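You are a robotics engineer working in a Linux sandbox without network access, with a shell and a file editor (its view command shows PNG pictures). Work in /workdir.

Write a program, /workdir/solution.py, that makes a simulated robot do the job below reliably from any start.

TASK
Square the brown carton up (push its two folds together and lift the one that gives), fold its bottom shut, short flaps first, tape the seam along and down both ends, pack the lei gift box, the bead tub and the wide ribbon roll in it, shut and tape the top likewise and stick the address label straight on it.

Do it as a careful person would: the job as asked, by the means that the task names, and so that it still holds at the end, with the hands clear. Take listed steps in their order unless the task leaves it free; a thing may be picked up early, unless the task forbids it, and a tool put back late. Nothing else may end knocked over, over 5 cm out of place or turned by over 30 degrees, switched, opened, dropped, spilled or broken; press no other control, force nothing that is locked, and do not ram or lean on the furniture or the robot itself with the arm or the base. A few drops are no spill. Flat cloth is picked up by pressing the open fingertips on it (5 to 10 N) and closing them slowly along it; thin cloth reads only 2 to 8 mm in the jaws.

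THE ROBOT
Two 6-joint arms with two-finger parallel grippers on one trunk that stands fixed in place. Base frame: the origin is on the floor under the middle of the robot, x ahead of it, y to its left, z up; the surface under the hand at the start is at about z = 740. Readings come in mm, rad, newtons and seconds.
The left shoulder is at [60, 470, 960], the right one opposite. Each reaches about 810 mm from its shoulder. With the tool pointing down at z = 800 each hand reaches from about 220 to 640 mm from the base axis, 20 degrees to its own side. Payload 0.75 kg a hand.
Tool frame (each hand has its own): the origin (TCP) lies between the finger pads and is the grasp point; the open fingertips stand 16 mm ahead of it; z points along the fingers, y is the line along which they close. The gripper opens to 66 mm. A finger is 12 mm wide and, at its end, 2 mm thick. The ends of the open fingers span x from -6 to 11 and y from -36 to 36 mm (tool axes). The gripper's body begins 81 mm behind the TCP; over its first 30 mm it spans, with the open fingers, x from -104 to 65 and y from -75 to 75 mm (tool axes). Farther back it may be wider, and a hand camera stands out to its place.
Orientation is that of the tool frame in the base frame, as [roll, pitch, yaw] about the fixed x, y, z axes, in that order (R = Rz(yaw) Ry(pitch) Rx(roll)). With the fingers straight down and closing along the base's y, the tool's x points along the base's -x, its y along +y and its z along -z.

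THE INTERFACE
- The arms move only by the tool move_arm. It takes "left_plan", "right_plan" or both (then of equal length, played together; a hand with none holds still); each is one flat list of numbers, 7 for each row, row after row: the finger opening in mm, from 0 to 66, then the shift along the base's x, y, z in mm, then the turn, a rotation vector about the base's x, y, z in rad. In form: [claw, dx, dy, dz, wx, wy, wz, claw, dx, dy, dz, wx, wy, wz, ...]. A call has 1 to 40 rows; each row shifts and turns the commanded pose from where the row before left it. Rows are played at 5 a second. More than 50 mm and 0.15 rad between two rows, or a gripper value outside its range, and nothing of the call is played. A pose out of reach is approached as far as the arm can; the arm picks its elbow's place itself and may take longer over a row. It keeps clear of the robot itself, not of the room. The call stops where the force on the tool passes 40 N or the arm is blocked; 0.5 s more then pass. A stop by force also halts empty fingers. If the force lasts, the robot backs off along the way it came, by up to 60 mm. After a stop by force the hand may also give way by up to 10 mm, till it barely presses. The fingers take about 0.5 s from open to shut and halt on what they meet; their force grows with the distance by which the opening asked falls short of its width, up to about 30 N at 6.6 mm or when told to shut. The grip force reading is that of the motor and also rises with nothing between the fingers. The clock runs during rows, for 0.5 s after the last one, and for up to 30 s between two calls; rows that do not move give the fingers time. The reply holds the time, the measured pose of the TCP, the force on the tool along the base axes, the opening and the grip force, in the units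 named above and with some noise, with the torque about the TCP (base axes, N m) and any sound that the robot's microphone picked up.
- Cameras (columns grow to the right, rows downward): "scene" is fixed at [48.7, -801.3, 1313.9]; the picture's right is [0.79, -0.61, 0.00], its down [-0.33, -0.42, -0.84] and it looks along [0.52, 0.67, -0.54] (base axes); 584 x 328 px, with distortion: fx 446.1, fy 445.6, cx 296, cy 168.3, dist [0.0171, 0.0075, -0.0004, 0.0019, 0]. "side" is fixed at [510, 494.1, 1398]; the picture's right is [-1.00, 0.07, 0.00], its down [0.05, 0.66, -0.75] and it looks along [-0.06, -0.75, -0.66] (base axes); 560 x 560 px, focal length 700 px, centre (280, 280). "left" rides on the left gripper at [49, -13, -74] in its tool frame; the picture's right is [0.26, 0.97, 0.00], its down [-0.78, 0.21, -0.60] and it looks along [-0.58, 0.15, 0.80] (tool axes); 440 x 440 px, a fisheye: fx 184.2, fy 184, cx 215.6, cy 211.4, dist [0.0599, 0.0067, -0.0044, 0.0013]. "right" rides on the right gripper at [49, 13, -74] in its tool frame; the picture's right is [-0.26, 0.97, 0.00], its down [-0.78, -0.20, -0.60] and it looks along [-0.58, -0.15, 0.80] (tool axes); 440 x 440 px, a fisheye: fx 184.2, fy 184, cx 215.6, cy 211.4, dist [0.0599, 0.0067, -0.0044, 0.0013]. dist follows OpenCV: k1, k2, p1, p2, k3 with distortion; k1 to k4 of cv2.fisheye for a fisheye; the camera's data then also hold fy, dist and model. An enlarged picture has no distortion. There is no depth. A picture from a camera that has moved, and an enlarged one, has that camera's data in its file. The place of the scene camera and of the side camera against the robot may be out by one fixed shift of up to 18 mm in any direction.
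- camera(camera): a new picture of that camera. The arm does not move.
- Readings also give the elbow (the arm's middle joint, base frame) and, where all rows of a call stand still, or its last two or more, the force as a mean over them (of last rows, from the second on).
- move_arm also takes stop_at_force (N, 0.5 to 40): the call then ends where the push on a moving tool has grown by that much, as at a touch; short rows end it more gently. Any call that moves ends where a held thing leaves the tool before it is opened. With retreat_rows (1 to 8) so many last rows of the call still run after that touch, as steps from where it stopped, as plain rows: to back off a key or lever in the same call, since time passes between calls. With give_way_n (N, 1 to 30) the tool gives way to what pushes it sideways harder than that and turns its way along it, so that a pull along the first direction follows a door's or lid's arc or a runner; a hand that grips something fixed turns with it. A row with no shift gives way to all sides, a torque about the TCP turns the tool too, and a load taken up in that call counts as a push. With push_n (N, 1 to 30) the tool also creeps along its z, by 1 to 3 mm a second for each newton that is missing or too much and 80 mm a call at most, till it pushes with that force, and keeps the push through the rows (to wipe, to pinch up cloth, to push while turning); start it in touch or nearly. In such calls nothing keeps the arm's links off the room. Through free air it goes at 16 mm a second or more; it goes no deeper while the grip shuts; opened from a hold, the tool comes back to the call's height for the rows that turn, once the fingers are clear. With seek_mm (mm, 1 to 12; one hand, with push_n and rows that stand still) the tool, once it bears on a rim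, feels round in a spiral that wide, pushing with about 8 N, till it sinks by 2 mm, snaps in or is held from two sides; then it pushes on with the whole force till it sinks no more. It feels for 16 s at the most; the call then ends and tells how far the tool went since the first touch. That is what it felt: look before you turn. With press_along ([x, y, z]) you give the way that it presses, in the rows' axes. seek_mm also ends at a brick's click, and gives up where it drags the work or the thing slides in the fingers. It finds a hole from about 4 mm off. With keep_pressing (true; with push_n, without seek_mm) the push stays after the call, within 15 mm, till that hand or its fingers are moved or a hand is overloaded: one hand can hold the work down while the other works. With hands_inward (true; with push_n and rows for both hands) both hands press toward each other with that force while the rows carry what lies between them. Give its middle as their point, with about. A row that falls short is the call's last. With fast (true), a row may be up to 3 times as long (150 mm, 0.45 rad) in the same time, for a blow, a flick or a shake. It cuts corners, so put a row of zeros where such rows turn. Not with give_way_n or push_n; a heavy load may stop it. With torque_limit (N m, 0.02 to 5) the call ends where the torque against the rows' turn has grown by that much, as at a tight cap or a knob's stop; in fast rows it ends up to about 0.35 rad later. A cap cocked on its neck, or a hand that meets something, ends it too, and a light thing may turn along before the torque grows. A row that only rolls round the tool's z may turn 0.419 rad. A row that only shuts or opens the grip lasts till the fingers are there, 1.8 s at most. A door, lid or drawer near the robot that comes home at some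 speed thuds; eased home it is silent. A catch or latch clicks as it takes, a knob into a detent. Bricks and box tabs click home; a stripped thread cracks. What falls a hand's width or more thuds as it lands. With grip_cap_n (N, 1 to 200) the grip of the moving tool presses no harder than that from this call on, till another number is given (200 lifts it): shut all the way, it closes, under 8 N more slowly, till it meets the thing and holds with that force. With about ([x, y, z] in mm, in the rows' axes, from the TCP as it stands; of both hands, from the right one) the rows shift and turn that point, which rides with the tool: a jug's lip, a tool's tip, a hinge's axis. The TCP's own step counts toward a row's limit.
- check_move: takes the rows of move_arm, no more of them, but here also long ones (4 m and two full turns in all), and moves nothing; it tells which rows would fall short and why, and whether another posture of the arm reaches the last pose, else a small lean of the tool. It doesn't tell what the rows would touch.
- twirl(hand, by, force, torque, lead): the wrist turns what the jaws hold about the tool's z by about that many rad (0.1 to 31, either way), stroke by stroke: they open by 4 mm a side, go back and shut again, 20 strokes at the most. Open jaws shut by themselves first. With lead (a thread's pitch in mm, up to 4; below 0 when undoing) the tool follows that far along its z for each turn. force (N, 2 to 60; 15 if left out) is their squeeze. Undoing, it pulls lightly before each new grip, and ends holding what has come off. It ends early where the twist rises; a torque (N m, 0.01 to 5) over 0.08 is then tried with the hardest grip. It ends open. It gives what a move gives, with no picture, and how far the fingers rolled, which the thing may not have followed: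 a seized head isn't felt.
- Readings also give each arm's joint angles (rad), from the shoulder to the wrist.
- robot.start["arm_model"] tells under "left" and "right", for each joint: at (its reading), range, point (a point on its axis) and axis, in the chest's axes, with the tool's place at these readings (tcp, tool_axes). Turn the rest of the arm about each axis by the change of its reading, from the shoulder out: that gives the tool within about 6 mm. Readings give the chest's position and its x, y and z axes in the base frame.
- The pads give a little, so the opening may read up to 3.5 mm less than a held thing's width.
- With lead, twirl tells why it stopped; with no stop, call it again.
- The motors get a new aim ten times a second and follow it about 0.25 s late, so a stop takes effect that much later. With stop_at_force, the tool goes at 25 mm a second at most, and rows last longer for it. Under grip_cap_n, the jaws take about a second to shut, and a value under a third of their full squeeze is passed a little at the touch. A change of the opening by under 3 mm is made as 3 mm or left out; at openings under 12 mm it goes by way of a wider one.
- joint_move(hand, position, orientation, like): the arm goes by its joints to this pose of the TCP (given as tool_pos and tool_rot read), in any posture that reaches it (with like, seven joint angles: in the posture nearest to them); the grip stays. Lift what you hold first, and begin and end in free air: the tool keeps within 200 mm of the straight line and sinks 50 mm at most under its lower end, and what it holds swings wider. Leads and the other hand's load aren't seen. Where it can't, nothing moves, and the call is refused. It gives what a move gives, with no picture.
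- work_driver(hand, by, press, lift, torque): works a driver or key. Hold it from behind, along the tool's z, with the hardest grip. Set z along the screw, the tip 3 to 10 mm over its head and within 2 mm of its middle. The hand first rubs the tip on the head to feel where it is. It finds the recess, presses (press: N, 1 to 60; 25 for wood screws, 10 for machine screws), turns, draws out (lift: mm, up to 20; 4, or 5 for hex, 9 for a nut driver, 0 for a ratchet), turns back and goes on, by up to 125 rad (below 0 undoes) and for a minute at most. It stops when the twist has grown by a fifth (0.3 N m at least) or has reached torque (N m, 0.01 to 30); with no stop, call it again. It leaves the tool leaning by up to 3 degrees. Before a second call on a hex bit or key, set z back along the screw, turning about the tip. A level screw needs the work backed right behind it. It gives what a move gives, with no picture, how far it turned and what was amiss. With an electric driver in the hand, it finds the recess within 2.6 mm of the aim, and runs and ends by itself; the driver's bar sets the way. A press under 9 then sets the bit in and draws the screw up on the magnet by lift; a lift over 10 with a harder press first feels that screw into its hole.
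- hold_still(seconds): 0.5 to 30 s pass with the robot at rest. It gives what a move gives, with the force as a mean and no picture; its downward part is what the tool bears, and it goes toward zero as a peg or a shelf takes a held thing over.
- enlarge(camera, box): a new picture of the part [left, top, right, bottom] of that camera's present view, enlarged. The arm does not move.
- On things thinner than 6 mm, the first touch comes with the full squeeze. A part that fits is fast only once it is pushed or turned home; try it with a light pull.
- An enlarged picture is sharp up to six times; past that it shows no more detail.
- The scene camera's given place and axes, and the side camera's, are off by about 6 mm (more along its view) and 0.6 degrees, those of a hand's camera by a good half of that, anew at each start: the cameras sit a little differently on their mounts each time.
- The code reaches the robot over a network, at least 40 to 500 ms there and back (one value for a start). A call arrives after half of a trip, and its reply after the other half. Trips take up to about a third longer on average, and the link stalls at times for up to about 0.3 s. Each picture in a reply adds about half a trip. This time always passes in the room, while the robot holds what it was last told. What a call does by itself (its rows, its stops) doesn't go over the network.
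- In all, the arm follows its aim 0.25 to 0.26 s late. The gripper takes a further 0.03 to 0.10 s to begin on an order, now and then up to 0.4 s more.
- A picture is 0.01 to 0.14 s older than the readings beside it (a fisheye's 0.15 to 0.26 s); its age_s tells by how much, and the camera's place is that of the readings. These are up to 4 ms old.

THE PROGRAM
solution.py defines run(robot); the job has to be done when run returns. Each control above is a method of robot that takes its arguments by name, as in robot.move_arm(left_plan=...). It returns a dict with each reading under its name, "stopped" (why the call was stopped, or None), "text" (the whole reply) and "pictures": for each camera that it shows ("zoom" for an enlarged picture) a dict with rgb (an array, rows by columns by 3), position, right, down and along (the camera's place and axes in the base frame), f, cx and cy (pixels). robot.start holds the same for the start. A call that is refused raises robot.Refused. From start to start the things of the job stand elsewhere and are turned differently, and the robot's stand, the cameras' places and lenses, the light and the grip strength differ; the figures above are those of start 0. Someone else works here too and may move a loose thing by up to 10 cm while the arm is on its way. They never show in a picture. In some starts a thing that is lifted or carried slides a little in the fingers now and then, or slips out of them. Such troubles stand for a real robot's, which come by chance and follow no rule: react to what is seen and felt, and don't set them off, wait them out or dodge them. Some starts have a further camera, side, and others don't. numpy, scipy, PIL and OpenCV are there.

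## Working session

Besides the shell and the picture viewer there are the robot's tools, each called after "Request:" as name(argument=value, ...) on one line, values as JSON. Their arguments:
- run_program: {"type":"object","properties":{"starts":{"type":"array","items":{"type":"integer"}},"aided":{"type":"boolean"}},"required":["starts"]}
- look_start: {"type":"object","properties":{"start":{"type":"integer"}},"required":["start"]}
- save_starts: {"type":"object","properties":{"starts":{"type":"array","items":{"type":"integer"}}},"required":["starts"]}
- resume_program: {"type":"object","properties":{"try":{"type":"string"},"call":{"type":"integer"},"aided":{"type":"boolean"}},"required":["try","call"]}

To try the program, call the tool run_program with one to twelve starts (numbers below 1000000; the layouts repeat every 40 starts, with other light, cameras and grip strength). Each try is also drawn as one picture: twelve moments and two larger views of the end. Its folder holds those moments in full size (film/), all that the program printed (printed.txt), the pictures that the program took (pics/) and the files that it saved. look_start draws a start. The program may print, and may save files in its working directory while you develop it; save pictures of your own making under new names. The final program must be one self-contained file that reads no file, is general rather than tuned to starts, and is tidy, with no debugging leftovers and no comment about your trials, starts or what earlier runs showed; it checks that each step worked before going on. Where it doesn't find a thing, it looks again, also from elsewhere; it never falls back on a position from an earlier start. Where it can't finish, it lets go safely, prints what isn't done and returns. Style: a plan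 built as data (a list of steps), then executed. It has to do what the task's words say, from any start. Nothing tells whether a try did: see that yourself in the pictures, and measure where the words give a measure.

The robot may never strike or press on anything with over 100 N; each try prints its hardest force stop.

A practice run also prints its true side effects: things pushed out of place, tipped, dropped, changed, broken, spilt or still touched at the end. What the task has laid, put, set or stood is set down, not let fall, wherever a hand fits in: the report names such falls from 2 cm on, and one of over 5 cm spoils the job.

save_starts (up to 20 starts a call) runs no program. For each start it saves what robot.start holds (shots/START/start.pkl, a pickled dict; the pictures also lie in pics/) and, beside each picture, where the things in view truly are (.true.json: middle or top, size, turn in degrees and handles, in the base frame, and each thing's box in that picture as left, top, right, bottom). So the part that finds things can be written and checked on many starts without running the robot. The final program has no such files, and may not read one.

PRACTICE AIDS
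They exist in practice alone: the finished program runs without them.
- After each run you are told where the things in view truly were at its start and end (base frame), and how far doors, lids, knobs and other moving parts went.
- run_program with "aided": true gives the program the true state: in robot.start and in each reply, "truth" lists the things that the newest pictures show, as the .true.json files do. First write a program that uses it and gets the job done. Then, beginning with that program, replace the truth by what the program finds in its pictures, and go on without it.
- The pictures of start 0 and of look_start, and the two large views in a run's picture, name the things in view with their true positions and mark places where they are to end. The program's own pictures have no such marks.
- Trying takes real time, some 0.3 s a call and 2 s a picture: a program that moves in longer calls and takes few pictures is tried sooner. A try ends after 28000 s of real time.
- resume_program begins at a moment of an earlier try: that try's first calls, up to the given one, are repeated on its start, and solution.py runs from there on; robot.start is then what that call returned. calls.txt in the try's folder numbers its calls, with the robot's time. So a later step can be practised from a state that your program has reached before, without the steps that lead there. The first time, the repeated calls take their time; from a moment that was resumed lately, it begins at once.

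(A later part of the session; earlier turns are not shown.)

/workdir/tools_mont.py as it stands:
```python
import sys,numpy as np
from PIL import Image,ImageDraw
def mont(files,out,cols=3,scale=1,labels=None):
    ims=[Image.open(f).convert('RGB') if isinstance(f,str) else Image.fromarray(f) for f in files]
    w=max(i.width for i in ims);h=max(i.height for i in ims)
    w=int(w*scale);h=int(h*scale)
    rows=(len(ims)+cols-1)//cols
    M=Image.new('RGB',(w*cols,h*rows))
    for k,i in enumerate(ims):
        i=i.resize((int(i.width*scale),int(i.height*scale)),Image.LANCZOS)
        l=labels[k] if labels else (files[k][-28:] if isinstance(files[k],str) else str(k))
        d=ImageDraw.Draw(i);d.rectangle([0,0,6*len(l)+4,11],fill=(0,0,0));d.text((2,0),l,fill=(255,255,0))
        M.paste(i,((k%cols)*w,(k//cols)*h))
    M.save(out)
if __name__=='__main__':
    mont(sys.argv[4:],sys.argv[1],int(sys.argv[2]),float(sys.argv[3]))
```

```bash
cd /workdir && cat src/d_sight.py src/e_eyes.py
```

```text
from c_room import *
import cv2

# ---------------------------------------------------------------- the hand cameras


class View:
    """A hand camera's picture, with the posture that it was taken in."""

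    def __init__(self, picture, arm):
        self.rgb, self.hand, self.joints = picture["rgb"], arm.hand, arm.joints
        self.focal, self.centre = vec(picture["f"], picture["fy"]), vec(picture["cx"], picture["cy"])
        self.lens = np.r_[picture["dist"][::-1], 1]
        axes = Rotation.from_matrix(np.column_stack([picture[name] for name in ("right", "down", "along")]))
        self.mount = chain(arm.hand, arm.joints)[0].inverse() @ Frame(picture["position"], axes.as_matrix())
        self.place(arm)

    def place(self, arm):
        self.pose = chain(arm.hand, self.joints + arm.offset)[0] @ self.mount @ arm.camera_error

    def pixels(self, at):
        own = (at - self.pose.p) @ self.pose.R
        off = length(own[..., :2]) + 1e-9
        angle = np.minimum(np.arctan2(off, own[..., 2]), 2)
        return self.centre + self.focal * own[..., :2] * (angle * np.polyval(self.lens, angle ** 2) / off)[..., None]

    def rays(self, pixels):
        """The directions of pixels, in the camera's axes."""
        flat = (pixels - self.centre) / self.focal
        angle = off = length(flat)[..., None] + 1e-9
        for _ in range(10):
            angle = off / np.polyval(self.lens, angle ** 2)
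        return np.concatenate([flat * np.sin(angle) / off, np.cos(angle)], -1)

    def sample(self, image, at):
        return cv2.remap(image, np.float32(self.pixels(at)), None, cv2.INTER_LINEAR)


def past_the_hand(views, hand):
    """The pixels of a camera that its own open hand does not hide."""
    brightest = np.percentile([view.rgb[..., 1] for view in views if view.hand == hand], 85, axis=0)
    return cv2.erode(np.uint8(brightest > 0.55 * np.percentile(brightest, 90)), np.ones((9, 9)))


def matched_rays(views):
    """For every detail that two views share: the views' numbers, and its direction in each."""
    sift, features, matches = cv2.SIFT_create(700, contrastThreshold=0.015, enable_precise_upscale=True), [], []
    clear = {hand: past_the_hand(views, hand) for hand in HANDS}
    for i, view in enumerate(views):
        keys, looks = sift.detectAndCompute(cv2.cvtColor(view.rgb, cv2.COLOR_RGB2GRAY), clear[view.hand])
        if len(keys) < 8:
            continue
        rays, looks = view.rays(np.array([key.pt for key in keys])), np.sqrt(looks / looks.sum(1, keepdims=True))
        for j, other_rays, other_looks in features:
            unlike = 1 - looks @ other_looks.T
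            nearest, (first, second) = unlike.argmin(1), np.partition(unlike, 1)[:, :2].T
            sure = (first < 0.64 * second) & (unlike.argmin(0)[nearest] == np.arange(len(nearest)))
            if sure.sum() >= 8:
                matches.append((np.full(sure.sum(), i), np.full(sure.sum(), j), rays[sure], other_rays[nearest[sure]]))
        features.append((i, rays, looks))
    if len(matches) < len(views):
        raise Trouble("the cameras show too few details")
    return [np.concatenate(column) for column in zip(*matches)]


def calibrate(arms, views):
    """Find the joints' offsets and the cameras' seats with which the rays to shared details meet."""
    first, second, first_rays, second_rays = matched_rays(views)
    likely = np.r_[np.full(6, 0.05), 3, 3, 7, np.full(3, 0.006)]
    numbers = {hand: [i for i, view in enumerate(views) if view.hand == hand] for hand in HANDS}
    joints, mounts = np.array([view.joints for view in views]), [view.mount for view in views]

    def misses(guess):
        cameras = Frame([mount.p for mount in mounts], [mount.R for mount in mounts])
        for (hand, own), errors in zip(numbers.items(), guess.reshape(2, -1) * likely):
            arms[hand].offset, arms[hand].camera_error = errors[:6], Frame(errors[6:9], rot(errors[9:]))
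            true = (chain(hand, joints[own] + errors[:6])[0] @ Frame(cameras.p[own], cameras.R[own])
                    @ arms[hand].camera_error)
            cameras.p[own], cameras.R[own] = true.p, true.R
        a, b = Frame(R=cameras.R[first]).way(first_rays), Frame(R=cameras.R[second]).way(second_rays)
        between = unit(cameras.p[second] - cameras.p[first] + 1e-6)
        planes = np.cross(between, a), np.cross(between, b)
        return (planes[0] * b).sum(1) / (length(np.hstack(planes)) + 1e-6)

    guess, pair = np.zeros(24), first * len(views) + second
    for scale in np.r_[np.geomspace(0.05, 0.002, 14), 0.002, 0.002]:
        miss = misses(guess)
        slopes = np.array([(misses(guess + 0.01 * step) - miss) / 0.01 for step in np.eye(24)])
        weight = 1 / (1 + (miss / scale) ** 2) ** 2
        weight *= (np.bincount(pair, weight) / np.maximum(np.bincount(pair), 12))[pair] / scale ** 2
        guess -= np.linalg.solve((slopes * weight) @ slopes.T + np.eye(24), slopes @ (weight * miss) + guess)
    return np.sum(np.abs(misses(guess)) < 0.002)
from d_sight import *

# ---------------------------------------------------------------- finding things

LABEL = (114, 76)
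# Hue (degrees) and depth of the colours, against the table's.
TINTS = {"brown": (-45, 0.12), "red": (-3, 0.24), "pink": (29, 0.12), "purple": (65, 0.16), "blue": (120, 0.08)}
FACES = np.array([[0, 1, 3, 2], [4, 5, 7, 6], [0, 1, 5, 4], [2, 3, 7, 6], [0, 2, 6, 4], [1, 3, 7, 5]])
CELL = 4
TABLE_MAP = points(np.arange(140, 820, CELL)[:, None], np.arange(-900, 500, CELL), TABLE_Z)


def solid(size, middle=(0, 0, 0), round=False):
    return Block(Frame(middle), size, round)


def posed(pose, blocks):
    return [replace(block, pose=pose @ block.pose) for block in blocks]


@dataclass
class Shape:
    """A thing's colour, its middle's height over the table, the turns to try, and how well it has to fit."""
    colour: str
    height: float
    yaws: tuple
    good: float
    parts: list          # what has the colour
    blanks: list = ()    # what lies on or beside that without it
    bulk: list = ()      # what else the arms have to keep clear of

    def at(self, pose):
        return posed(pose, self.parts), posed(pose, self.blanks)


SHAPES = {
    "carton": Shape("brown", 6, range(-180, 0, 10), 0.8, [solid((372, 251, 8))]),
    "gift box": Shape("purple", 23, range(-180, 0, 10), 0.55, [solid((125, 52, 38))]),
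    "bead tub": Shape("blue", 27, [0], 0.45, [solid((48, 48, 46), round=True)], [solid((39, 39, 1), 23 * UP, True)]),
    "ribbon roll": Shape("pink", 24, [0], 0.4, [solid((52, 52, 40), round=True)], [solid((52, 52, 1), 20 * UP, True)]),
    "label": Shape("dark", 75, range(0, 360, 10), 0.55, [solid((118, 120, 75), (26, 0, -37))], [solid((*LABEL, 1))],
                   [solid((*LABEL, 1))]),
    "gun": Shape("red", 29, range(0, 360, 10), 0.7,
                 [solid((128, 19, 30), (-88.5, -17, 0)), solid((73, 73, 1), (35.5, 8.5, 26), True)], [],
                 [solid((108, 108, 56), GUN_ROLL, True), solid((64, 44, 56), ROLLER - (20, -10, 0))]),
    "table": Shape("table", 0, np.arange(-8, 8.5, 0.5), 0, [solid((16, 900, 0), (8, 0, 0))],
                   [solid((16, 900, 0), (-8, 0, 0))], [solid((800, 2000, 40), (400, 0, -20))]),
    "leaflet": Shape("paper", 0, range(-24, 25, 2), 0, [solid((24, 420, 0), (12, 0, 0))],
                     [solid((24, 420, 0), (-12, 0, 0))], [Block(Frame((70, 0, 130), rot_y(27)), (8, 440, 300))])}


def outlines(block):
    """A block's faces as rows of points, close enough together to follow the lens."""
    if block.round:
        rims = [block.pose((rot_z(np.arange(0, 360, 18))[..., 0] + z * UP) * block.size / 2) for z in (-1, 1)]
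        return rims + list(np.stack(rims + [np.roll(rim, 1, 0) for rim in rims[::-1]], 1))
    corners = block.corners()[FACES]
    return np.linspace(corners, np.roll(corners, -1, 1), 6, endpoint=False, axis=2).reshape(6, -1, 3)


def silhouettes(views, parts, blanks=()):
    faces = [(face, paint) for paint, blocks in ((1, parts), (0, blanks)) for b in blocks for face in outlines(b)]
    corners, ends = np.concatenate([face for face, _ in faces]), np.cumsum([len(face) for face, _ in faces])
    for view in views:
        mask, pixels = np.zeros(view.rgb.shape[:2], np.uint8), np.int32(view.pixels(corners) * 16)
        for (face, paint), end in zip(faces, ends):
            cv2.fillPoly(mask, [pixels[end - len(face):end]], paint, shift=4)
        yield mask


def climb(score, steps):
    """The values near zero with the best score, found by ever shorter steps."""
    best = np.zeros(len(steps))
    top, random = score(best), np.random.default_rng(0)
    for scale in (8, 4, 4, 2, 2, 1, 1, 0.5):
        ways = np.vstack([np.eye(len(steps)), unit(random.normal(size=(5, len(steps))))]) * steps * scale
        for step in np.stack([ways, -ways], 1).reshape(-1, len(steps)):
            while step.any() and (tried := score(best + step)) > top:
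                best, top = best + step, tried
    return best


class Eyes:
    """Finds the things by laying their shapes over the hand cameras' pictures, and enters them in the room."""

    def __init__(self, arms, room):
        self.arms, self.room = arms, room
        self.white, self.clear, self.poses = {}, {}, {}

    # ------------------------------------------------------------ pictures

    def snap(self, *hands):
        self.arms.rest(0.5)
        return [View(self.arms.robot.camera(camera=hand)["pictures"][hand], self.arms[hand]) for hand in hands]

    def look_at(self, at, distance, hands=HANDS, attempt=0):
        """Pictures of a place from above; each attempt takes them from another side."""
        def path(heading, tilt, roll, far):
            return [Aim(placed(points(49 - 0.2 * far, 0, far - 74), at, lean(heading, tilt, roll)), 66)]

        aims = {}
        for hand in hands:
            swing, tilt, roll, far = grid(range(-45, 46, 15), range(0, 51, 10), (-30, 0, 30), (0.9, 1, 1.15))
            cost = abs(swing - (0, 30, -30)[attempt % 3]) / 100 + abs(tilt - 30) / 60 + abs(roll) / 150 + abs(far - 1)
            options = np.array([bearing(at - SHOULDER[hand]) + swing, tilt, roll, far * distance])
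            aims[hand] = self.room.choose(hand, path, options, cost, list(aims.values()))[0]
        self.room.travel(**aims)
        return self.snap(*hands)

    def look_round(self, seed):
        """Pictures from many postures, all high above the table's near half."""
        room, views, random = self.room, [], np.random.default_rng(seed)
        room.things["unseen"] = [solid((820, 2000, 80), (600, 0, 780)), solid((400, 2000, 280), (790, 0, 870))]
        for flip in [1] * 7 + [-1] * 6 + [1] * 7:
            aims = {}
            with suppress(Trouble):
                for hand, side in zip(HANDS, (1, -1)):
                    options = random.uniform((280, 30, 870, -180, 0, -180), (520, 420, 1060, 180, 70, 180), (200, 6)).T
                    aims[hand] = room.choose(
                        hand, lambda x, y, z, *way: [Aim(Frame(points(x, side * y - 110, z), lean(*way)), 66)],
                        options, np.arange(200) / 1e4, list(aims.values()) or None, flips=[flip])[0]
                room.travel(**aims)
                views += self.snap(*HANDS)
        del room.things["unseen"]
        return views

    # ------------------------------------------------------------ colours and shapes

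    def balance(self, views):
        """Learn how each camera shows the table, and what its hand hides."""
        table = points(*grid(range(320, 600, 15), range(-600, 300, 15)), TABLE_Z)[None]
        for hand in HANDS:
            seen = np.concatenate([view.sample(view.rgb, table)[0] for view in views if view.hand == hand])
            low, high = seen.min(1), seen.max(1)
            self.white[hand] = np.median(seen[(low > 100) & (high < 250) & (low > 0.75 * high)], 0)
            self.clear[hand] = past_the_hand(views, hand)

    def tint(self, view):
        """Each pixel's colour as a complex number, which is zero for the table's, and its brightness."""
        red, green, blue = rgb = np.moveaxis(np.float32(view.rgb / self.white[view.hand]), -1, 0)
        return ((red - green) + 1j * (blue - green)) / (rgb.sum(0) + 0.05), rgb.max(0)

    def likeness(self, view, colour):
        """For each pixel: up to 1 where it shows a colour, down to -1 where not, 0 where that is unknown."""
        tint, light = self.tint(view)
        rosy, pale = np.clip(20 * (tint.real + tint.imag), -1, 1), (abs(tint) < 0.08) & (light > 0.5)
        if colour == "dark":
            like = ((0.72 - light) * 4 - 15 * np.maximum(abs(tint) - 0.06, 0)) * self.clear[view.hand]
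        elif colour == "table":
            like = (light - 1 - 0.75 * rosy) * pale
        elif colour == "paper":
            like = np.where(view.rgb.min(-1) > 245, 0.4, rosy * pale)
        elif colour == "any":
            like = (abs(tint) / 0.05 - 1) * (light > 0.5)
        else:
            hue, depth = TINTS[colour]
            tint = tint * np.exp(-1j * np.radians(hue)) / depth
            like = 2 * (tint.real - 2.5 * np.maximum(abs(tint.imag) - 0.12 * abs(tint), 0)) - 1
            like *= (light > 0.15) & ((light > 0.5) | (like > 0))
        return np.float32(np.clip(like, -1, 1))

    def mapped(self, views, colour, height):
        """How much each place on the table shows a colour."""
        seen = np.array([view.sample(self.likeness(view, colour), TABLE_MAP + height * UP) for view in views])
        return seen.clip(-(colour not in TINTS)).sum(0) / ((seen != 0).sum(0) + len(views) / 10)

    def search(self, views, name, near=0, within=np.inf):
        """The pose in which a shape best covers its colour on a map of the table."""
        shape, found = SHAPES[name], []
        seen = self.mapped(views, shape.colour, shape.height)
        reach = max(length(block.corners()).max() for block in shape.parts) // CELL * CELL
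        cells = points(*np.meshgrid(*[np.arange(-reach, reach + 1, CELL)] * 2, indexing="ij"), 0)
        for yaw in shape.yaws:
            stencil = np.zeros(cells.shape[:2])
            for weight, blocks in zip((1, -1), shape.at(Frame(R=rot_z(yaw)))):
                for block in blocks:
                    outside = block.distance(cells + (weight > 0) * block.pose.p * UP)
                    stencil += (weight - stencil) * np.clip(1 - outside / CELL, 0, 1)
            match = cv2.filter2D(seen, -1, stencil / abs(stencil).sum(), borderType=cv2.BORDER_CONSTANT)
            match -= length(TABLE_MAP - near) > within
            found.append((match.max(), TABLE_MAP.reshape(-1, 3)[match.argmax()], yaw))
        _, at, yaw = max(found, key=lambda entry: entry[0])
        return Frame(at + shape.height * UP, rot_z(yaw))

    def fit(self, views, colour, model, steps, doubt=np.inf):
        """The values with which model(*values) best covers a colour, and how well it does so (0 to 1)."""
        likes = [self.likeness(view, colour) for view in views]

        def score(values):
            masks = silhouettes(views, *model(*values))
            cover = sum(cv2.mean(like, mask)[0] * cv2.countNonZero(mask) for like, mask in zip(likes, masks))
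            return cover - 20 * np.sum((values / doubt) ** 2)

        values, right, wrong = climb(score, steps), 0, 30
        for like, mask in zip(likes, silhouettes(views, *model(*values))):
            beside = cv2.dilate(mask, np.ones((15, 15))) > mask
            right += np.sum(like[mask > 0] > 0)
            wrong += np.sum(like[mask > 0] < 0) + np.sum(like[beside] > 0)
        note("fit", views, model(*values), right / (right + wrong))
        return values, right / (right + wrong)

    # ------------------------------------------------------------ the things

    def put(self, name, pose):
        self.poses[name] = pose
        self.room.things[name] = posed(pose, [*SHAPES[name].parts, *SHAPES[name].bulk])

    def locate(self, views, name, guess):
        """Enter a thing where it is seen near a guess; tells whether it is."""
        shape = SHAPES[name]
        pose = lambda x, y, yaw: guess @ Frame((x, y, 0), rot_z(yaw))
        values, quality = self.fit(views, shape.colour, lambda *v: shape.at(pose(*v)), (1, 1, (len(shape.yaws) > 1) / 2))
        note("locate", name, pose(*values), quality)
        if quality > shape.good:
            self.put(name, pose(*values))
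        return quality > shape.good

    def survey(self):
        views = []
        for attempt in range(3):
            views += self.look_round(attempt)
            calibrate(self.arms, views)
            for arm in self.arms.arm.values():
                arm.rebase()
            if self.find_all(views):
                return
        raise Trouble("not all the things are to be seen")

    def find_all(self, views):
        for view in views:
            view.place(self.arms[view.hand])
        self.balance(views)
        for name in ("carton", "gun", "label", "gift box", "bead tub", "ribbon roll"):
            guess = self.search(views, name)
            apart = lambda view: length(view.pose.p - guess.p) + 2 * length(view.pixels(guess.p) - view.centre * (1, 0.6))
            if not self.locate(sorted(views, key=apart)[:6], name, guess):
                return False
        flat, gift, things = self.poses["carton"], self.poses["gift box"], self.room.things
        self.room.carton = Carton(flat, 2).set_down(flat @ Frame(R=rot_x(90)))
        self.put("table", self.search(views, "table", flat.p - (180, 0, 0), 130))
        self.put("leaflet", self.search(views, "leaflet", flat.p + (250, 0, 0), 170))
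        toward_tub = np.sign(gift.inverse()(self.poses["bead tub"].p)[1])
        things["tray"] = posed(gift, [solid((196, 166, 12), (0, 40 * toward_tub, -17))])
        known = np.min([block.distance(TABLE_MAP) for block in self.room.blocks(without=("table",))], 0) < 70
        others = (self.mapped(views, "any", 10) > 0.5) & ~known & (self.poses["table"].inverse()(TABLE_MAP)[..., 0] > 20)
        things["others"] = [solid((rows * CELL, columns * CELL, 100), TABLE_MAP[top + rows // 2, left + columns // 2])
                            for left, top, columns, rows, area in cv2.connectedComponentsWithStats(np.uint8(others))[2][1:]
                            if area > 60]
        return True

    def confirm(self, name, hand):
        """A thing's pose, seen from close by. If it is not about where it was, it is sought and the step begun anew."""
        old = self.poses[name]
        if self.locate(self.snap(hand), name, old) and length(self.poses[name].p - old.p) < 30:
            return self.poses[name]
        self.seek(name, hand)
        raise Trouble(f"the {name} was not where it had been")

    def seek(self, name, hand):
        old, views = self.poses[name], []
        for attempt in range(4):
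            views += self.look_at(old.p, 260 + 30 * attempt, [hand], attempt)
            guess = self.search(views, name, old.p, 150 + 80 * attempt)
            if attempt and self.locate(views, name, guess.shifted((old.p - guess.p) * UP)):
                return
        raise Trouble(f"the {name} is not to be seen")

    def see_carton(self, views):
        """The carton as some pictures show it, and how well it fits them."""
        old = self.room.carton
        lying = abs(old.pose.R[2, 2]) < 0.5

        def carton(x, y, yaw, angle, *flaps):
            new = replace(old, pose=Frame(old.pose.p + (x, y, 0), rot_z(yaw) @ old.pose.R),
                          upper=tuple(np.add(old.upper, flaps)))
            return new.opened(max(old.angle + angle, 2)) if lying else replace(new, angle=old.angle + angle)

        steps = [2, 2, 1, SHUT not in (old.upper, old.lower)] + [2 * (old.upper != SHUT and not lying)] * 4
        values, quality = self.fit(views, "brown", lambda *v: [carton(*v).blocks()], steps, [60] * 4 + [20] * 4)
        note("carton", carton(*values), quality)
        return carton(*values), quality

    def find_carton(self, hands=HANDS):
        views = []
        for attempt in range(3):
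            views += self.look_at(self.room.carton.pose.p, 340, hands, attempt)
            carton, quality = self.see_carton(views)
            if quality > SHAPES["carton"].good:
                self.room.carton = carton
                return
        raise Trouble("the carton does not look as it should")

    def gun_in_hand(self, old):
        """How the gun sits in the fingers now."""
        view, = self.snap("right")
        tool = view.pose @ (view.mount @ self.arms["right"].camera_error).inverse()
        pose = lambda *v: old @ placed(GUN_GRIP, GUN_GRIP + v[:3], rot(np.radians(v[3:])))
        values, quality = self.fit([view], "red", lambda *v: SHAPES["gun"].at(tool @ pose(*v)), np.full(6, 0.4), 3)
        note("gun", pose(*values), quality)
        if quality < SHAPES["gun"].good:
            raise Trouble("the gun is not in the hand")
        return pose(*values)
```

```bash
cd /workdir && cat dev/main.py dev/dry.py; cat last.sh
```

```text
"""runs the real plan with logging and checkpoints"""
import os
os.environ.setdefault('OPENBLAS_NUM_THREADS','1')
import sys,pickle,builtins,warnings,time,copy,traceback; sys.path.insert(0,'/workdir/src'); warnings.simplefilter('ignore')
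from g_plan import *
import g_plan,b_arm
from PIL import Image
np.set_printoptions(precision=1,suppress=True,linewidth=200); cv2.setNumThreads(1)
G=type('G',(),dict(see=False,echo=False,job=None))
def I(v): return '('+','.join('%.0f'%(round(x)+0.) for x in np.ravel(v))+')'
def log(*a):
    with open('log.txt','a') as f: print(G.rb.n,*a,file=f)
    if G.echo: print(*a)
class Spy:
    def __init__(s,robot,n=0): s.rb=robot; s.start=robot.start; s.n=n; s.Refused=robot.Refused; s.T={}; s.r=robot.start; s.fresh=True
    def __getattr__(s,name):
        if name.startswith('__'): raise AttributeError(name)
        def f(**k):
            s.n+=1; r=getattr(s.rb,name)(**k)
            if 'truth' in r and r.get('pictures'):
                if s.fresh: s.T={}
                s.T.update({t['name']:t for t in r['truth']}); s.fresh=False
            if 'left_tool_pos' in r and not r.get('pictures'):
                s.r=r; s.fresh=True
                with open('track.pkl','ab') as fh: pickle.dump((s.n,name,{k:v for k,v in r.items() if k not in('truth','text')},{h:(a.aim.pose,a.aim.push,a.aim.grip,a.offset) for h,a in G.job.arms.arm.items()}),fh)
            for key in r:
                if 'sound' in key: log('SOUND',r[key])
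            if r.get('stopped'): log('STOP',r['stopped'][:110])
            return r
        return f
NAMES={'gift box':'lei gift box','bead tub':'bead tub','ribbon roll':'wide ribbon roll','label':'address label','gun':'red tape gun'}
def flaps(T): return ' '.join(e[0].upper()+I([T.get(f'brown carton {w} {e} flap',{}).get('now',999) for w in ws]).replace('999','?') for e,ws in(('bottom',('front','right','back','left')),('top',('back','right','front','left'))))
def proj(c,P):
    Q=np.asarray(P,float)-c['position']; return vec(c['cx'],c['cy'])+c['f']*vec(Q@c['right'],Q@c['down'])/(Q@c['along'])
def zoom(cam,P,half):
    c=G.cams[cam]; u,v=proj(c,P); h=c['f']*half/length(P-c['position']); W,H={'scene':(584,328),'side':(560,560)}[cam]; w=h*W/H; u=np.clip(u,w,W-w); v=np.clip(v,h,H-h)
    r=G.rb.enlarge(camera=cam,box=[max(0,int(u-w)),max(0,int(v-h)),min(W,int(u+w)),min(H,int(v+h))]); Image.fromarray(r['pictures']['zoom']['rgb']).save(f'p{G.rb.n:04d}.png')
def hook(kind,*a):
    T=G.rb.T; j=G.job
    if kind=='fit':
        views,model,q=a; out=[]
        for v,m in list(zip(views,silhouettes(views,*model)))[-3:]:
            im=v.rgb.copy(); im[cv2.dilate(m,np.ones((3,3)))>m]=(0,255,0); out.append(im)
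        Image.fromarray(np.hstack(out)).save(f'f{G.rb.n:04d}.jpg',quality=88)
        pickle.dump(dict(views=[{k:x for k,x in v.__dict__.items() if k!='rgb'} for v in views],T=T,carton=j.carton,poses=j.eyes.poses),open(f'f{G.rb.n:04d}.pkl','wb'))
    elif kind=='locate':
        t=T.get(NAMES.get(a[0])); log(' ',a[0],I(a[1].p[:2]),I(a[1].yaw),'q%.2f'%a[2],t and 'err'+I([*(a[1].p-t['centre']),wrap(a[1].yaw-t['yaw'],90)*(len(SHAPES[a[0]].yaws)>1),t['tilt']]))
    elif kind=='carton':
        c,q=a; f=T.get('brown carton'); e=''; w=[T.get(f'brown carton {n} wall') for n in('left','right')]
        if f: e='err'+I([*min((c.wall(i).p-f['centre'] for i in(0,2)),key=length),wrap(c.pose.yaw-f['yaw'],180)])+' a'+I([x['now'] for x in w if x][:1])+' '+flaps(T)
        log(' ',sys._getframe(3).f_code.co_name[:4],I([*c.pose.p[:2],c.pose.yaw]),'a%.0f'%c.angle,I(c.upper),'q%.2f'%q,e)
    elif kind=='gun':
        t=T.get('red tape gun'); P=j.arms['right'].pose@a[0]; log('   held',I(a[0](ROLLER)),'q%.2f'%a[1],t and 'err'+I(P.p-t['centre'])+I(P(-94.5,-17,0)-t['handles'][0]))
    elif kind=='see':
        if G.see:
            zoom('side' if 'side' in G.cams else 'scene',j.carton.pose.p+30*UP,230 if 'side' in G.cams else 190); log('   see',flaps(G.rb.T))
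    elif kind=='trouble':
        log('TROUBLE',a[0],[f'{f.name}:{f.lineno}' for f in traceback.extract_tb(a[0].__traceback__)[1:]],getattr(j.room,'margins','') if 'room' in str(a[0]) else ''); G.troubles+=1
        if G.cams and j.carton: zoom('side' if 'side' in G.cams else 'scene',j.carton.pose.p+30*UP,260)
        if G.troubles>G.patience: raise KeyboardInterrupt
    else: log('  ',kind,*[I(x) if isinstance(x,np.ndarray) else round(x,1) if isinstance(x,float) else x for x in a])
b_arm.HOOK[0]=hook
_init=View.__init__
def init(s,*a): _init(s,*a); s.n=G.rb.n if G.job else 0
View.__init__=init
_choose,_spot=Room.choose,Room.best_spot
def choose(s,hand,*a,**k):
    o=_choose(s,hand,*a,**k)
    if not G.spot and s.margins.min()<2: log('   tight',sys._getframe(1).f_code.co_name,hand,I(s.chosen),o[0].flip,I(s.margins))
    return o
def spot(s,plan,*a):
    G.spot=True; t=time.process_time(); why={}
    def p(*x):
        try: plan(*x)
        except Trouble as e:
            f=[f for f in traceback.extract_tb(e.__traceback__) if 'f_job' in f.filename][-1]; why.setdefault(f'{f.name}:{f.lineno}'+(str(e)[4:6]+str(s.margins.argmin()) if 'arm' in str(e) else ''),[]).append((round(s.tightest),I(x))); raise
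    try:
        try: o=_spot(s,p,*a)
        except Trouble: log({k:(len(v),max(v)) for k,v in why.items()}); raise
        s.tightest=99; plan(*o); log('   spot',sys._getframe(1).f_code.co_name,I(o),'m%.0f %.0fs'%(s.tightest,time.process_time()-t)); return o
    finally: G.spot=False
Room.choose,Room.best_spot,G.spot=choose,spot,False
def save(k):
    j=G.job; rb=j.arms.robot; j.arms.robot=None; pickle.dump((k,j,G.cams),open(f'ck_{rb.n}.pkl','wb')); j.arms.robot=rb
def go(robot,frm=None,until=99,see=False,patience=6,job=None,first=0):
    G.see,G.patience,G.troubles=see,patience,0
    if frm:
        k,job,G.cams=pickle.load(open(f'/workdir/runs/{frm[0]}/ck_{frm[1]}.pkl','rb')); G.rb=job.arms.robot=Spy(robot,frm[1]); first=first or k
    else:
        G.rb=Spy(robot); job=job or Job(G.rb); job.arms.robot=G.rb
        G.cams={c:{k:v for k,v in p.items() if k!='rgb'} for c,p in robot.start.get('pictures',{}).items() if c in('side','scene')}
    G.job=job
    try:
        for k in range(first,min(until,len(PLAN))):
            log('==',k,PLAN[k][0],'t%.0f'%G.rb.r['time'],time.strftime('%H:%M'))
            if not attempt(job,*PLAN[k]): log('GAVE UP'); return
            save(k+1)
        log('END t%.0f'%G.rb.r['time'],time.strftime('%H:%M'))
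    except KeyboardInterrupt: log('ABORT')
    except Exception: log('CRASH',[f"{f.name}:{f.lineno}" for f in traceback.extract_tb(sys.exc_info()[2])],repr(sys.exc_info()[1]))
"""the plan on a kinematic stand-in with surveyed layouts"""
from main import *
import glob,multiprocessing as mp
class Mock:
    class Refused(Exception): pass
    def __init__(s,r): s.start=s.r=dict(r,stopped=None); s.r.pop('pictures',0)
    def move_arm(s,**k):
        for h,a in G.job.arms.arm.items():
            if h+'_plan' not in k and k.get('hand')!=h: continue
            q=a.q-a.offset; P=chain(h,q)[0]; s.r[h+'_tool_pos']=P.p; s.r[h+'_tool_rot']=Rotation.from_matrix(P.R).as_euler('xyz'); s.r[h+'_joint angles']=np.insert(q*JOINT_SIGNS[h],2,0); s.r[h+'_width']=max(a.aim.grip,a.holds)
        s.r['time']+=0.8+max(len(k.get(h+'_plan',[])) for h in HANDS)/35
        return dict(s.r)
    joint_move=move_arm
    def hold_still(s,seconds): s.r['time']+=seconds; return dict(s.r)
def layout(s):
    f=f'/workdir/tmp/lay{s}.pkl'
    if not os.path.exists(f):
        from data import load
        Vs,arms,T=load(f'/workdir/runs/109_start{s}'); b_arm.HOOK[0]=lambda *a:0; j=Job(Mock(Vs[-1].r))
        for h in HANDS: j.arms[h].offset,j.arms[h].camera_error=arms[h].offset,arms[h].camera_error; j.arms[h].rebase()
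        assert j.eyes.find_all(Vs); j.gun_home=j.eyes.poses['gun']; j.arms.robot=None; pickle.dump((j,Vs[-1].r),open(f,'wb')); b_arm.HOOK[0]=hook
    return pickle.load(open(f,'rb'))
Eyes.snap=lambda s,*h:[]
Eyes.see_carton=lambda s,v,*a,**k:(s.room.carton,1)
Eyes.confirm=lambda s,n,h:s.poses[n]
Eyes.gun_in_hand=lambda s,o:o
_sq=Arms.squeeze
def sq(s,h,f=200):
    _sq(s,h,f); L=sys._getframe(1).f_locals; return L['item'].size[1] if 'item' in L else HANDLE_WIDTH
Arms.squeeze=sq
_pin=Job.pinning
Job.pinning=lambda s,c,x,y,a,u,push=(0,0,0):_pin(s,c,x,y,a,u+3*(push[2]==-4),push)
_order=Arm.order
def order(s,aim):
    q=s.q; o=_order(s,aim); bad=(s.motors<JOINT_RANGE[:,0])|(s.motors>JOINT_RANGE[:,1])
    if (abs(q-s.q).max()>0.5 or bad.any()) and G.__dict__.get('w')!=G.rb.n and sys._getframe(1).f_code.co_name!='swing': G.w=G.rb.n; log('   BAD',s.hand,I(np.degrees(q)),I(np.degrees(s.q)),[f'{f.name}:{f.lineno}' for f in traceback.extract_stack()[-4:-2]])
    return o
Arm.order=order
def one(s):
    d=f'/tmp/dry{s}'; os.makedirs(d,exist_ok=True); os.chdir(d); open('log.txt','w'); G.job=None; j,r=layout(s); G.rb=None
    g_plan.print=lambda *a:0
    go(Mock(r),job=j,first=1,until=int(os.environ.get('UNTIL',99)),patience=0)
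    return f'#### {s}\n'+''.join(l.split(' ',1)[-1].strip()+'; ' if '==' not in l else '['+l.split()[2]+'] ' for l in open('log.txt'))
if __name__=='__main__':
    for o in mp.Pool(2).imap(one,sys.argv[1:]): print(o)
#!/bin/bash
# last.sh [cols scale] : print last run's output, montage of own pictures
d=$(ls -d runs/* | sort -V | tail -1); echo $d; cat $d/log.txt | cut -c1-260
python3 tools_mont.py tmp/m.png ${1:-3} ${2:-1} $d/p[0-9]*.png; date
```

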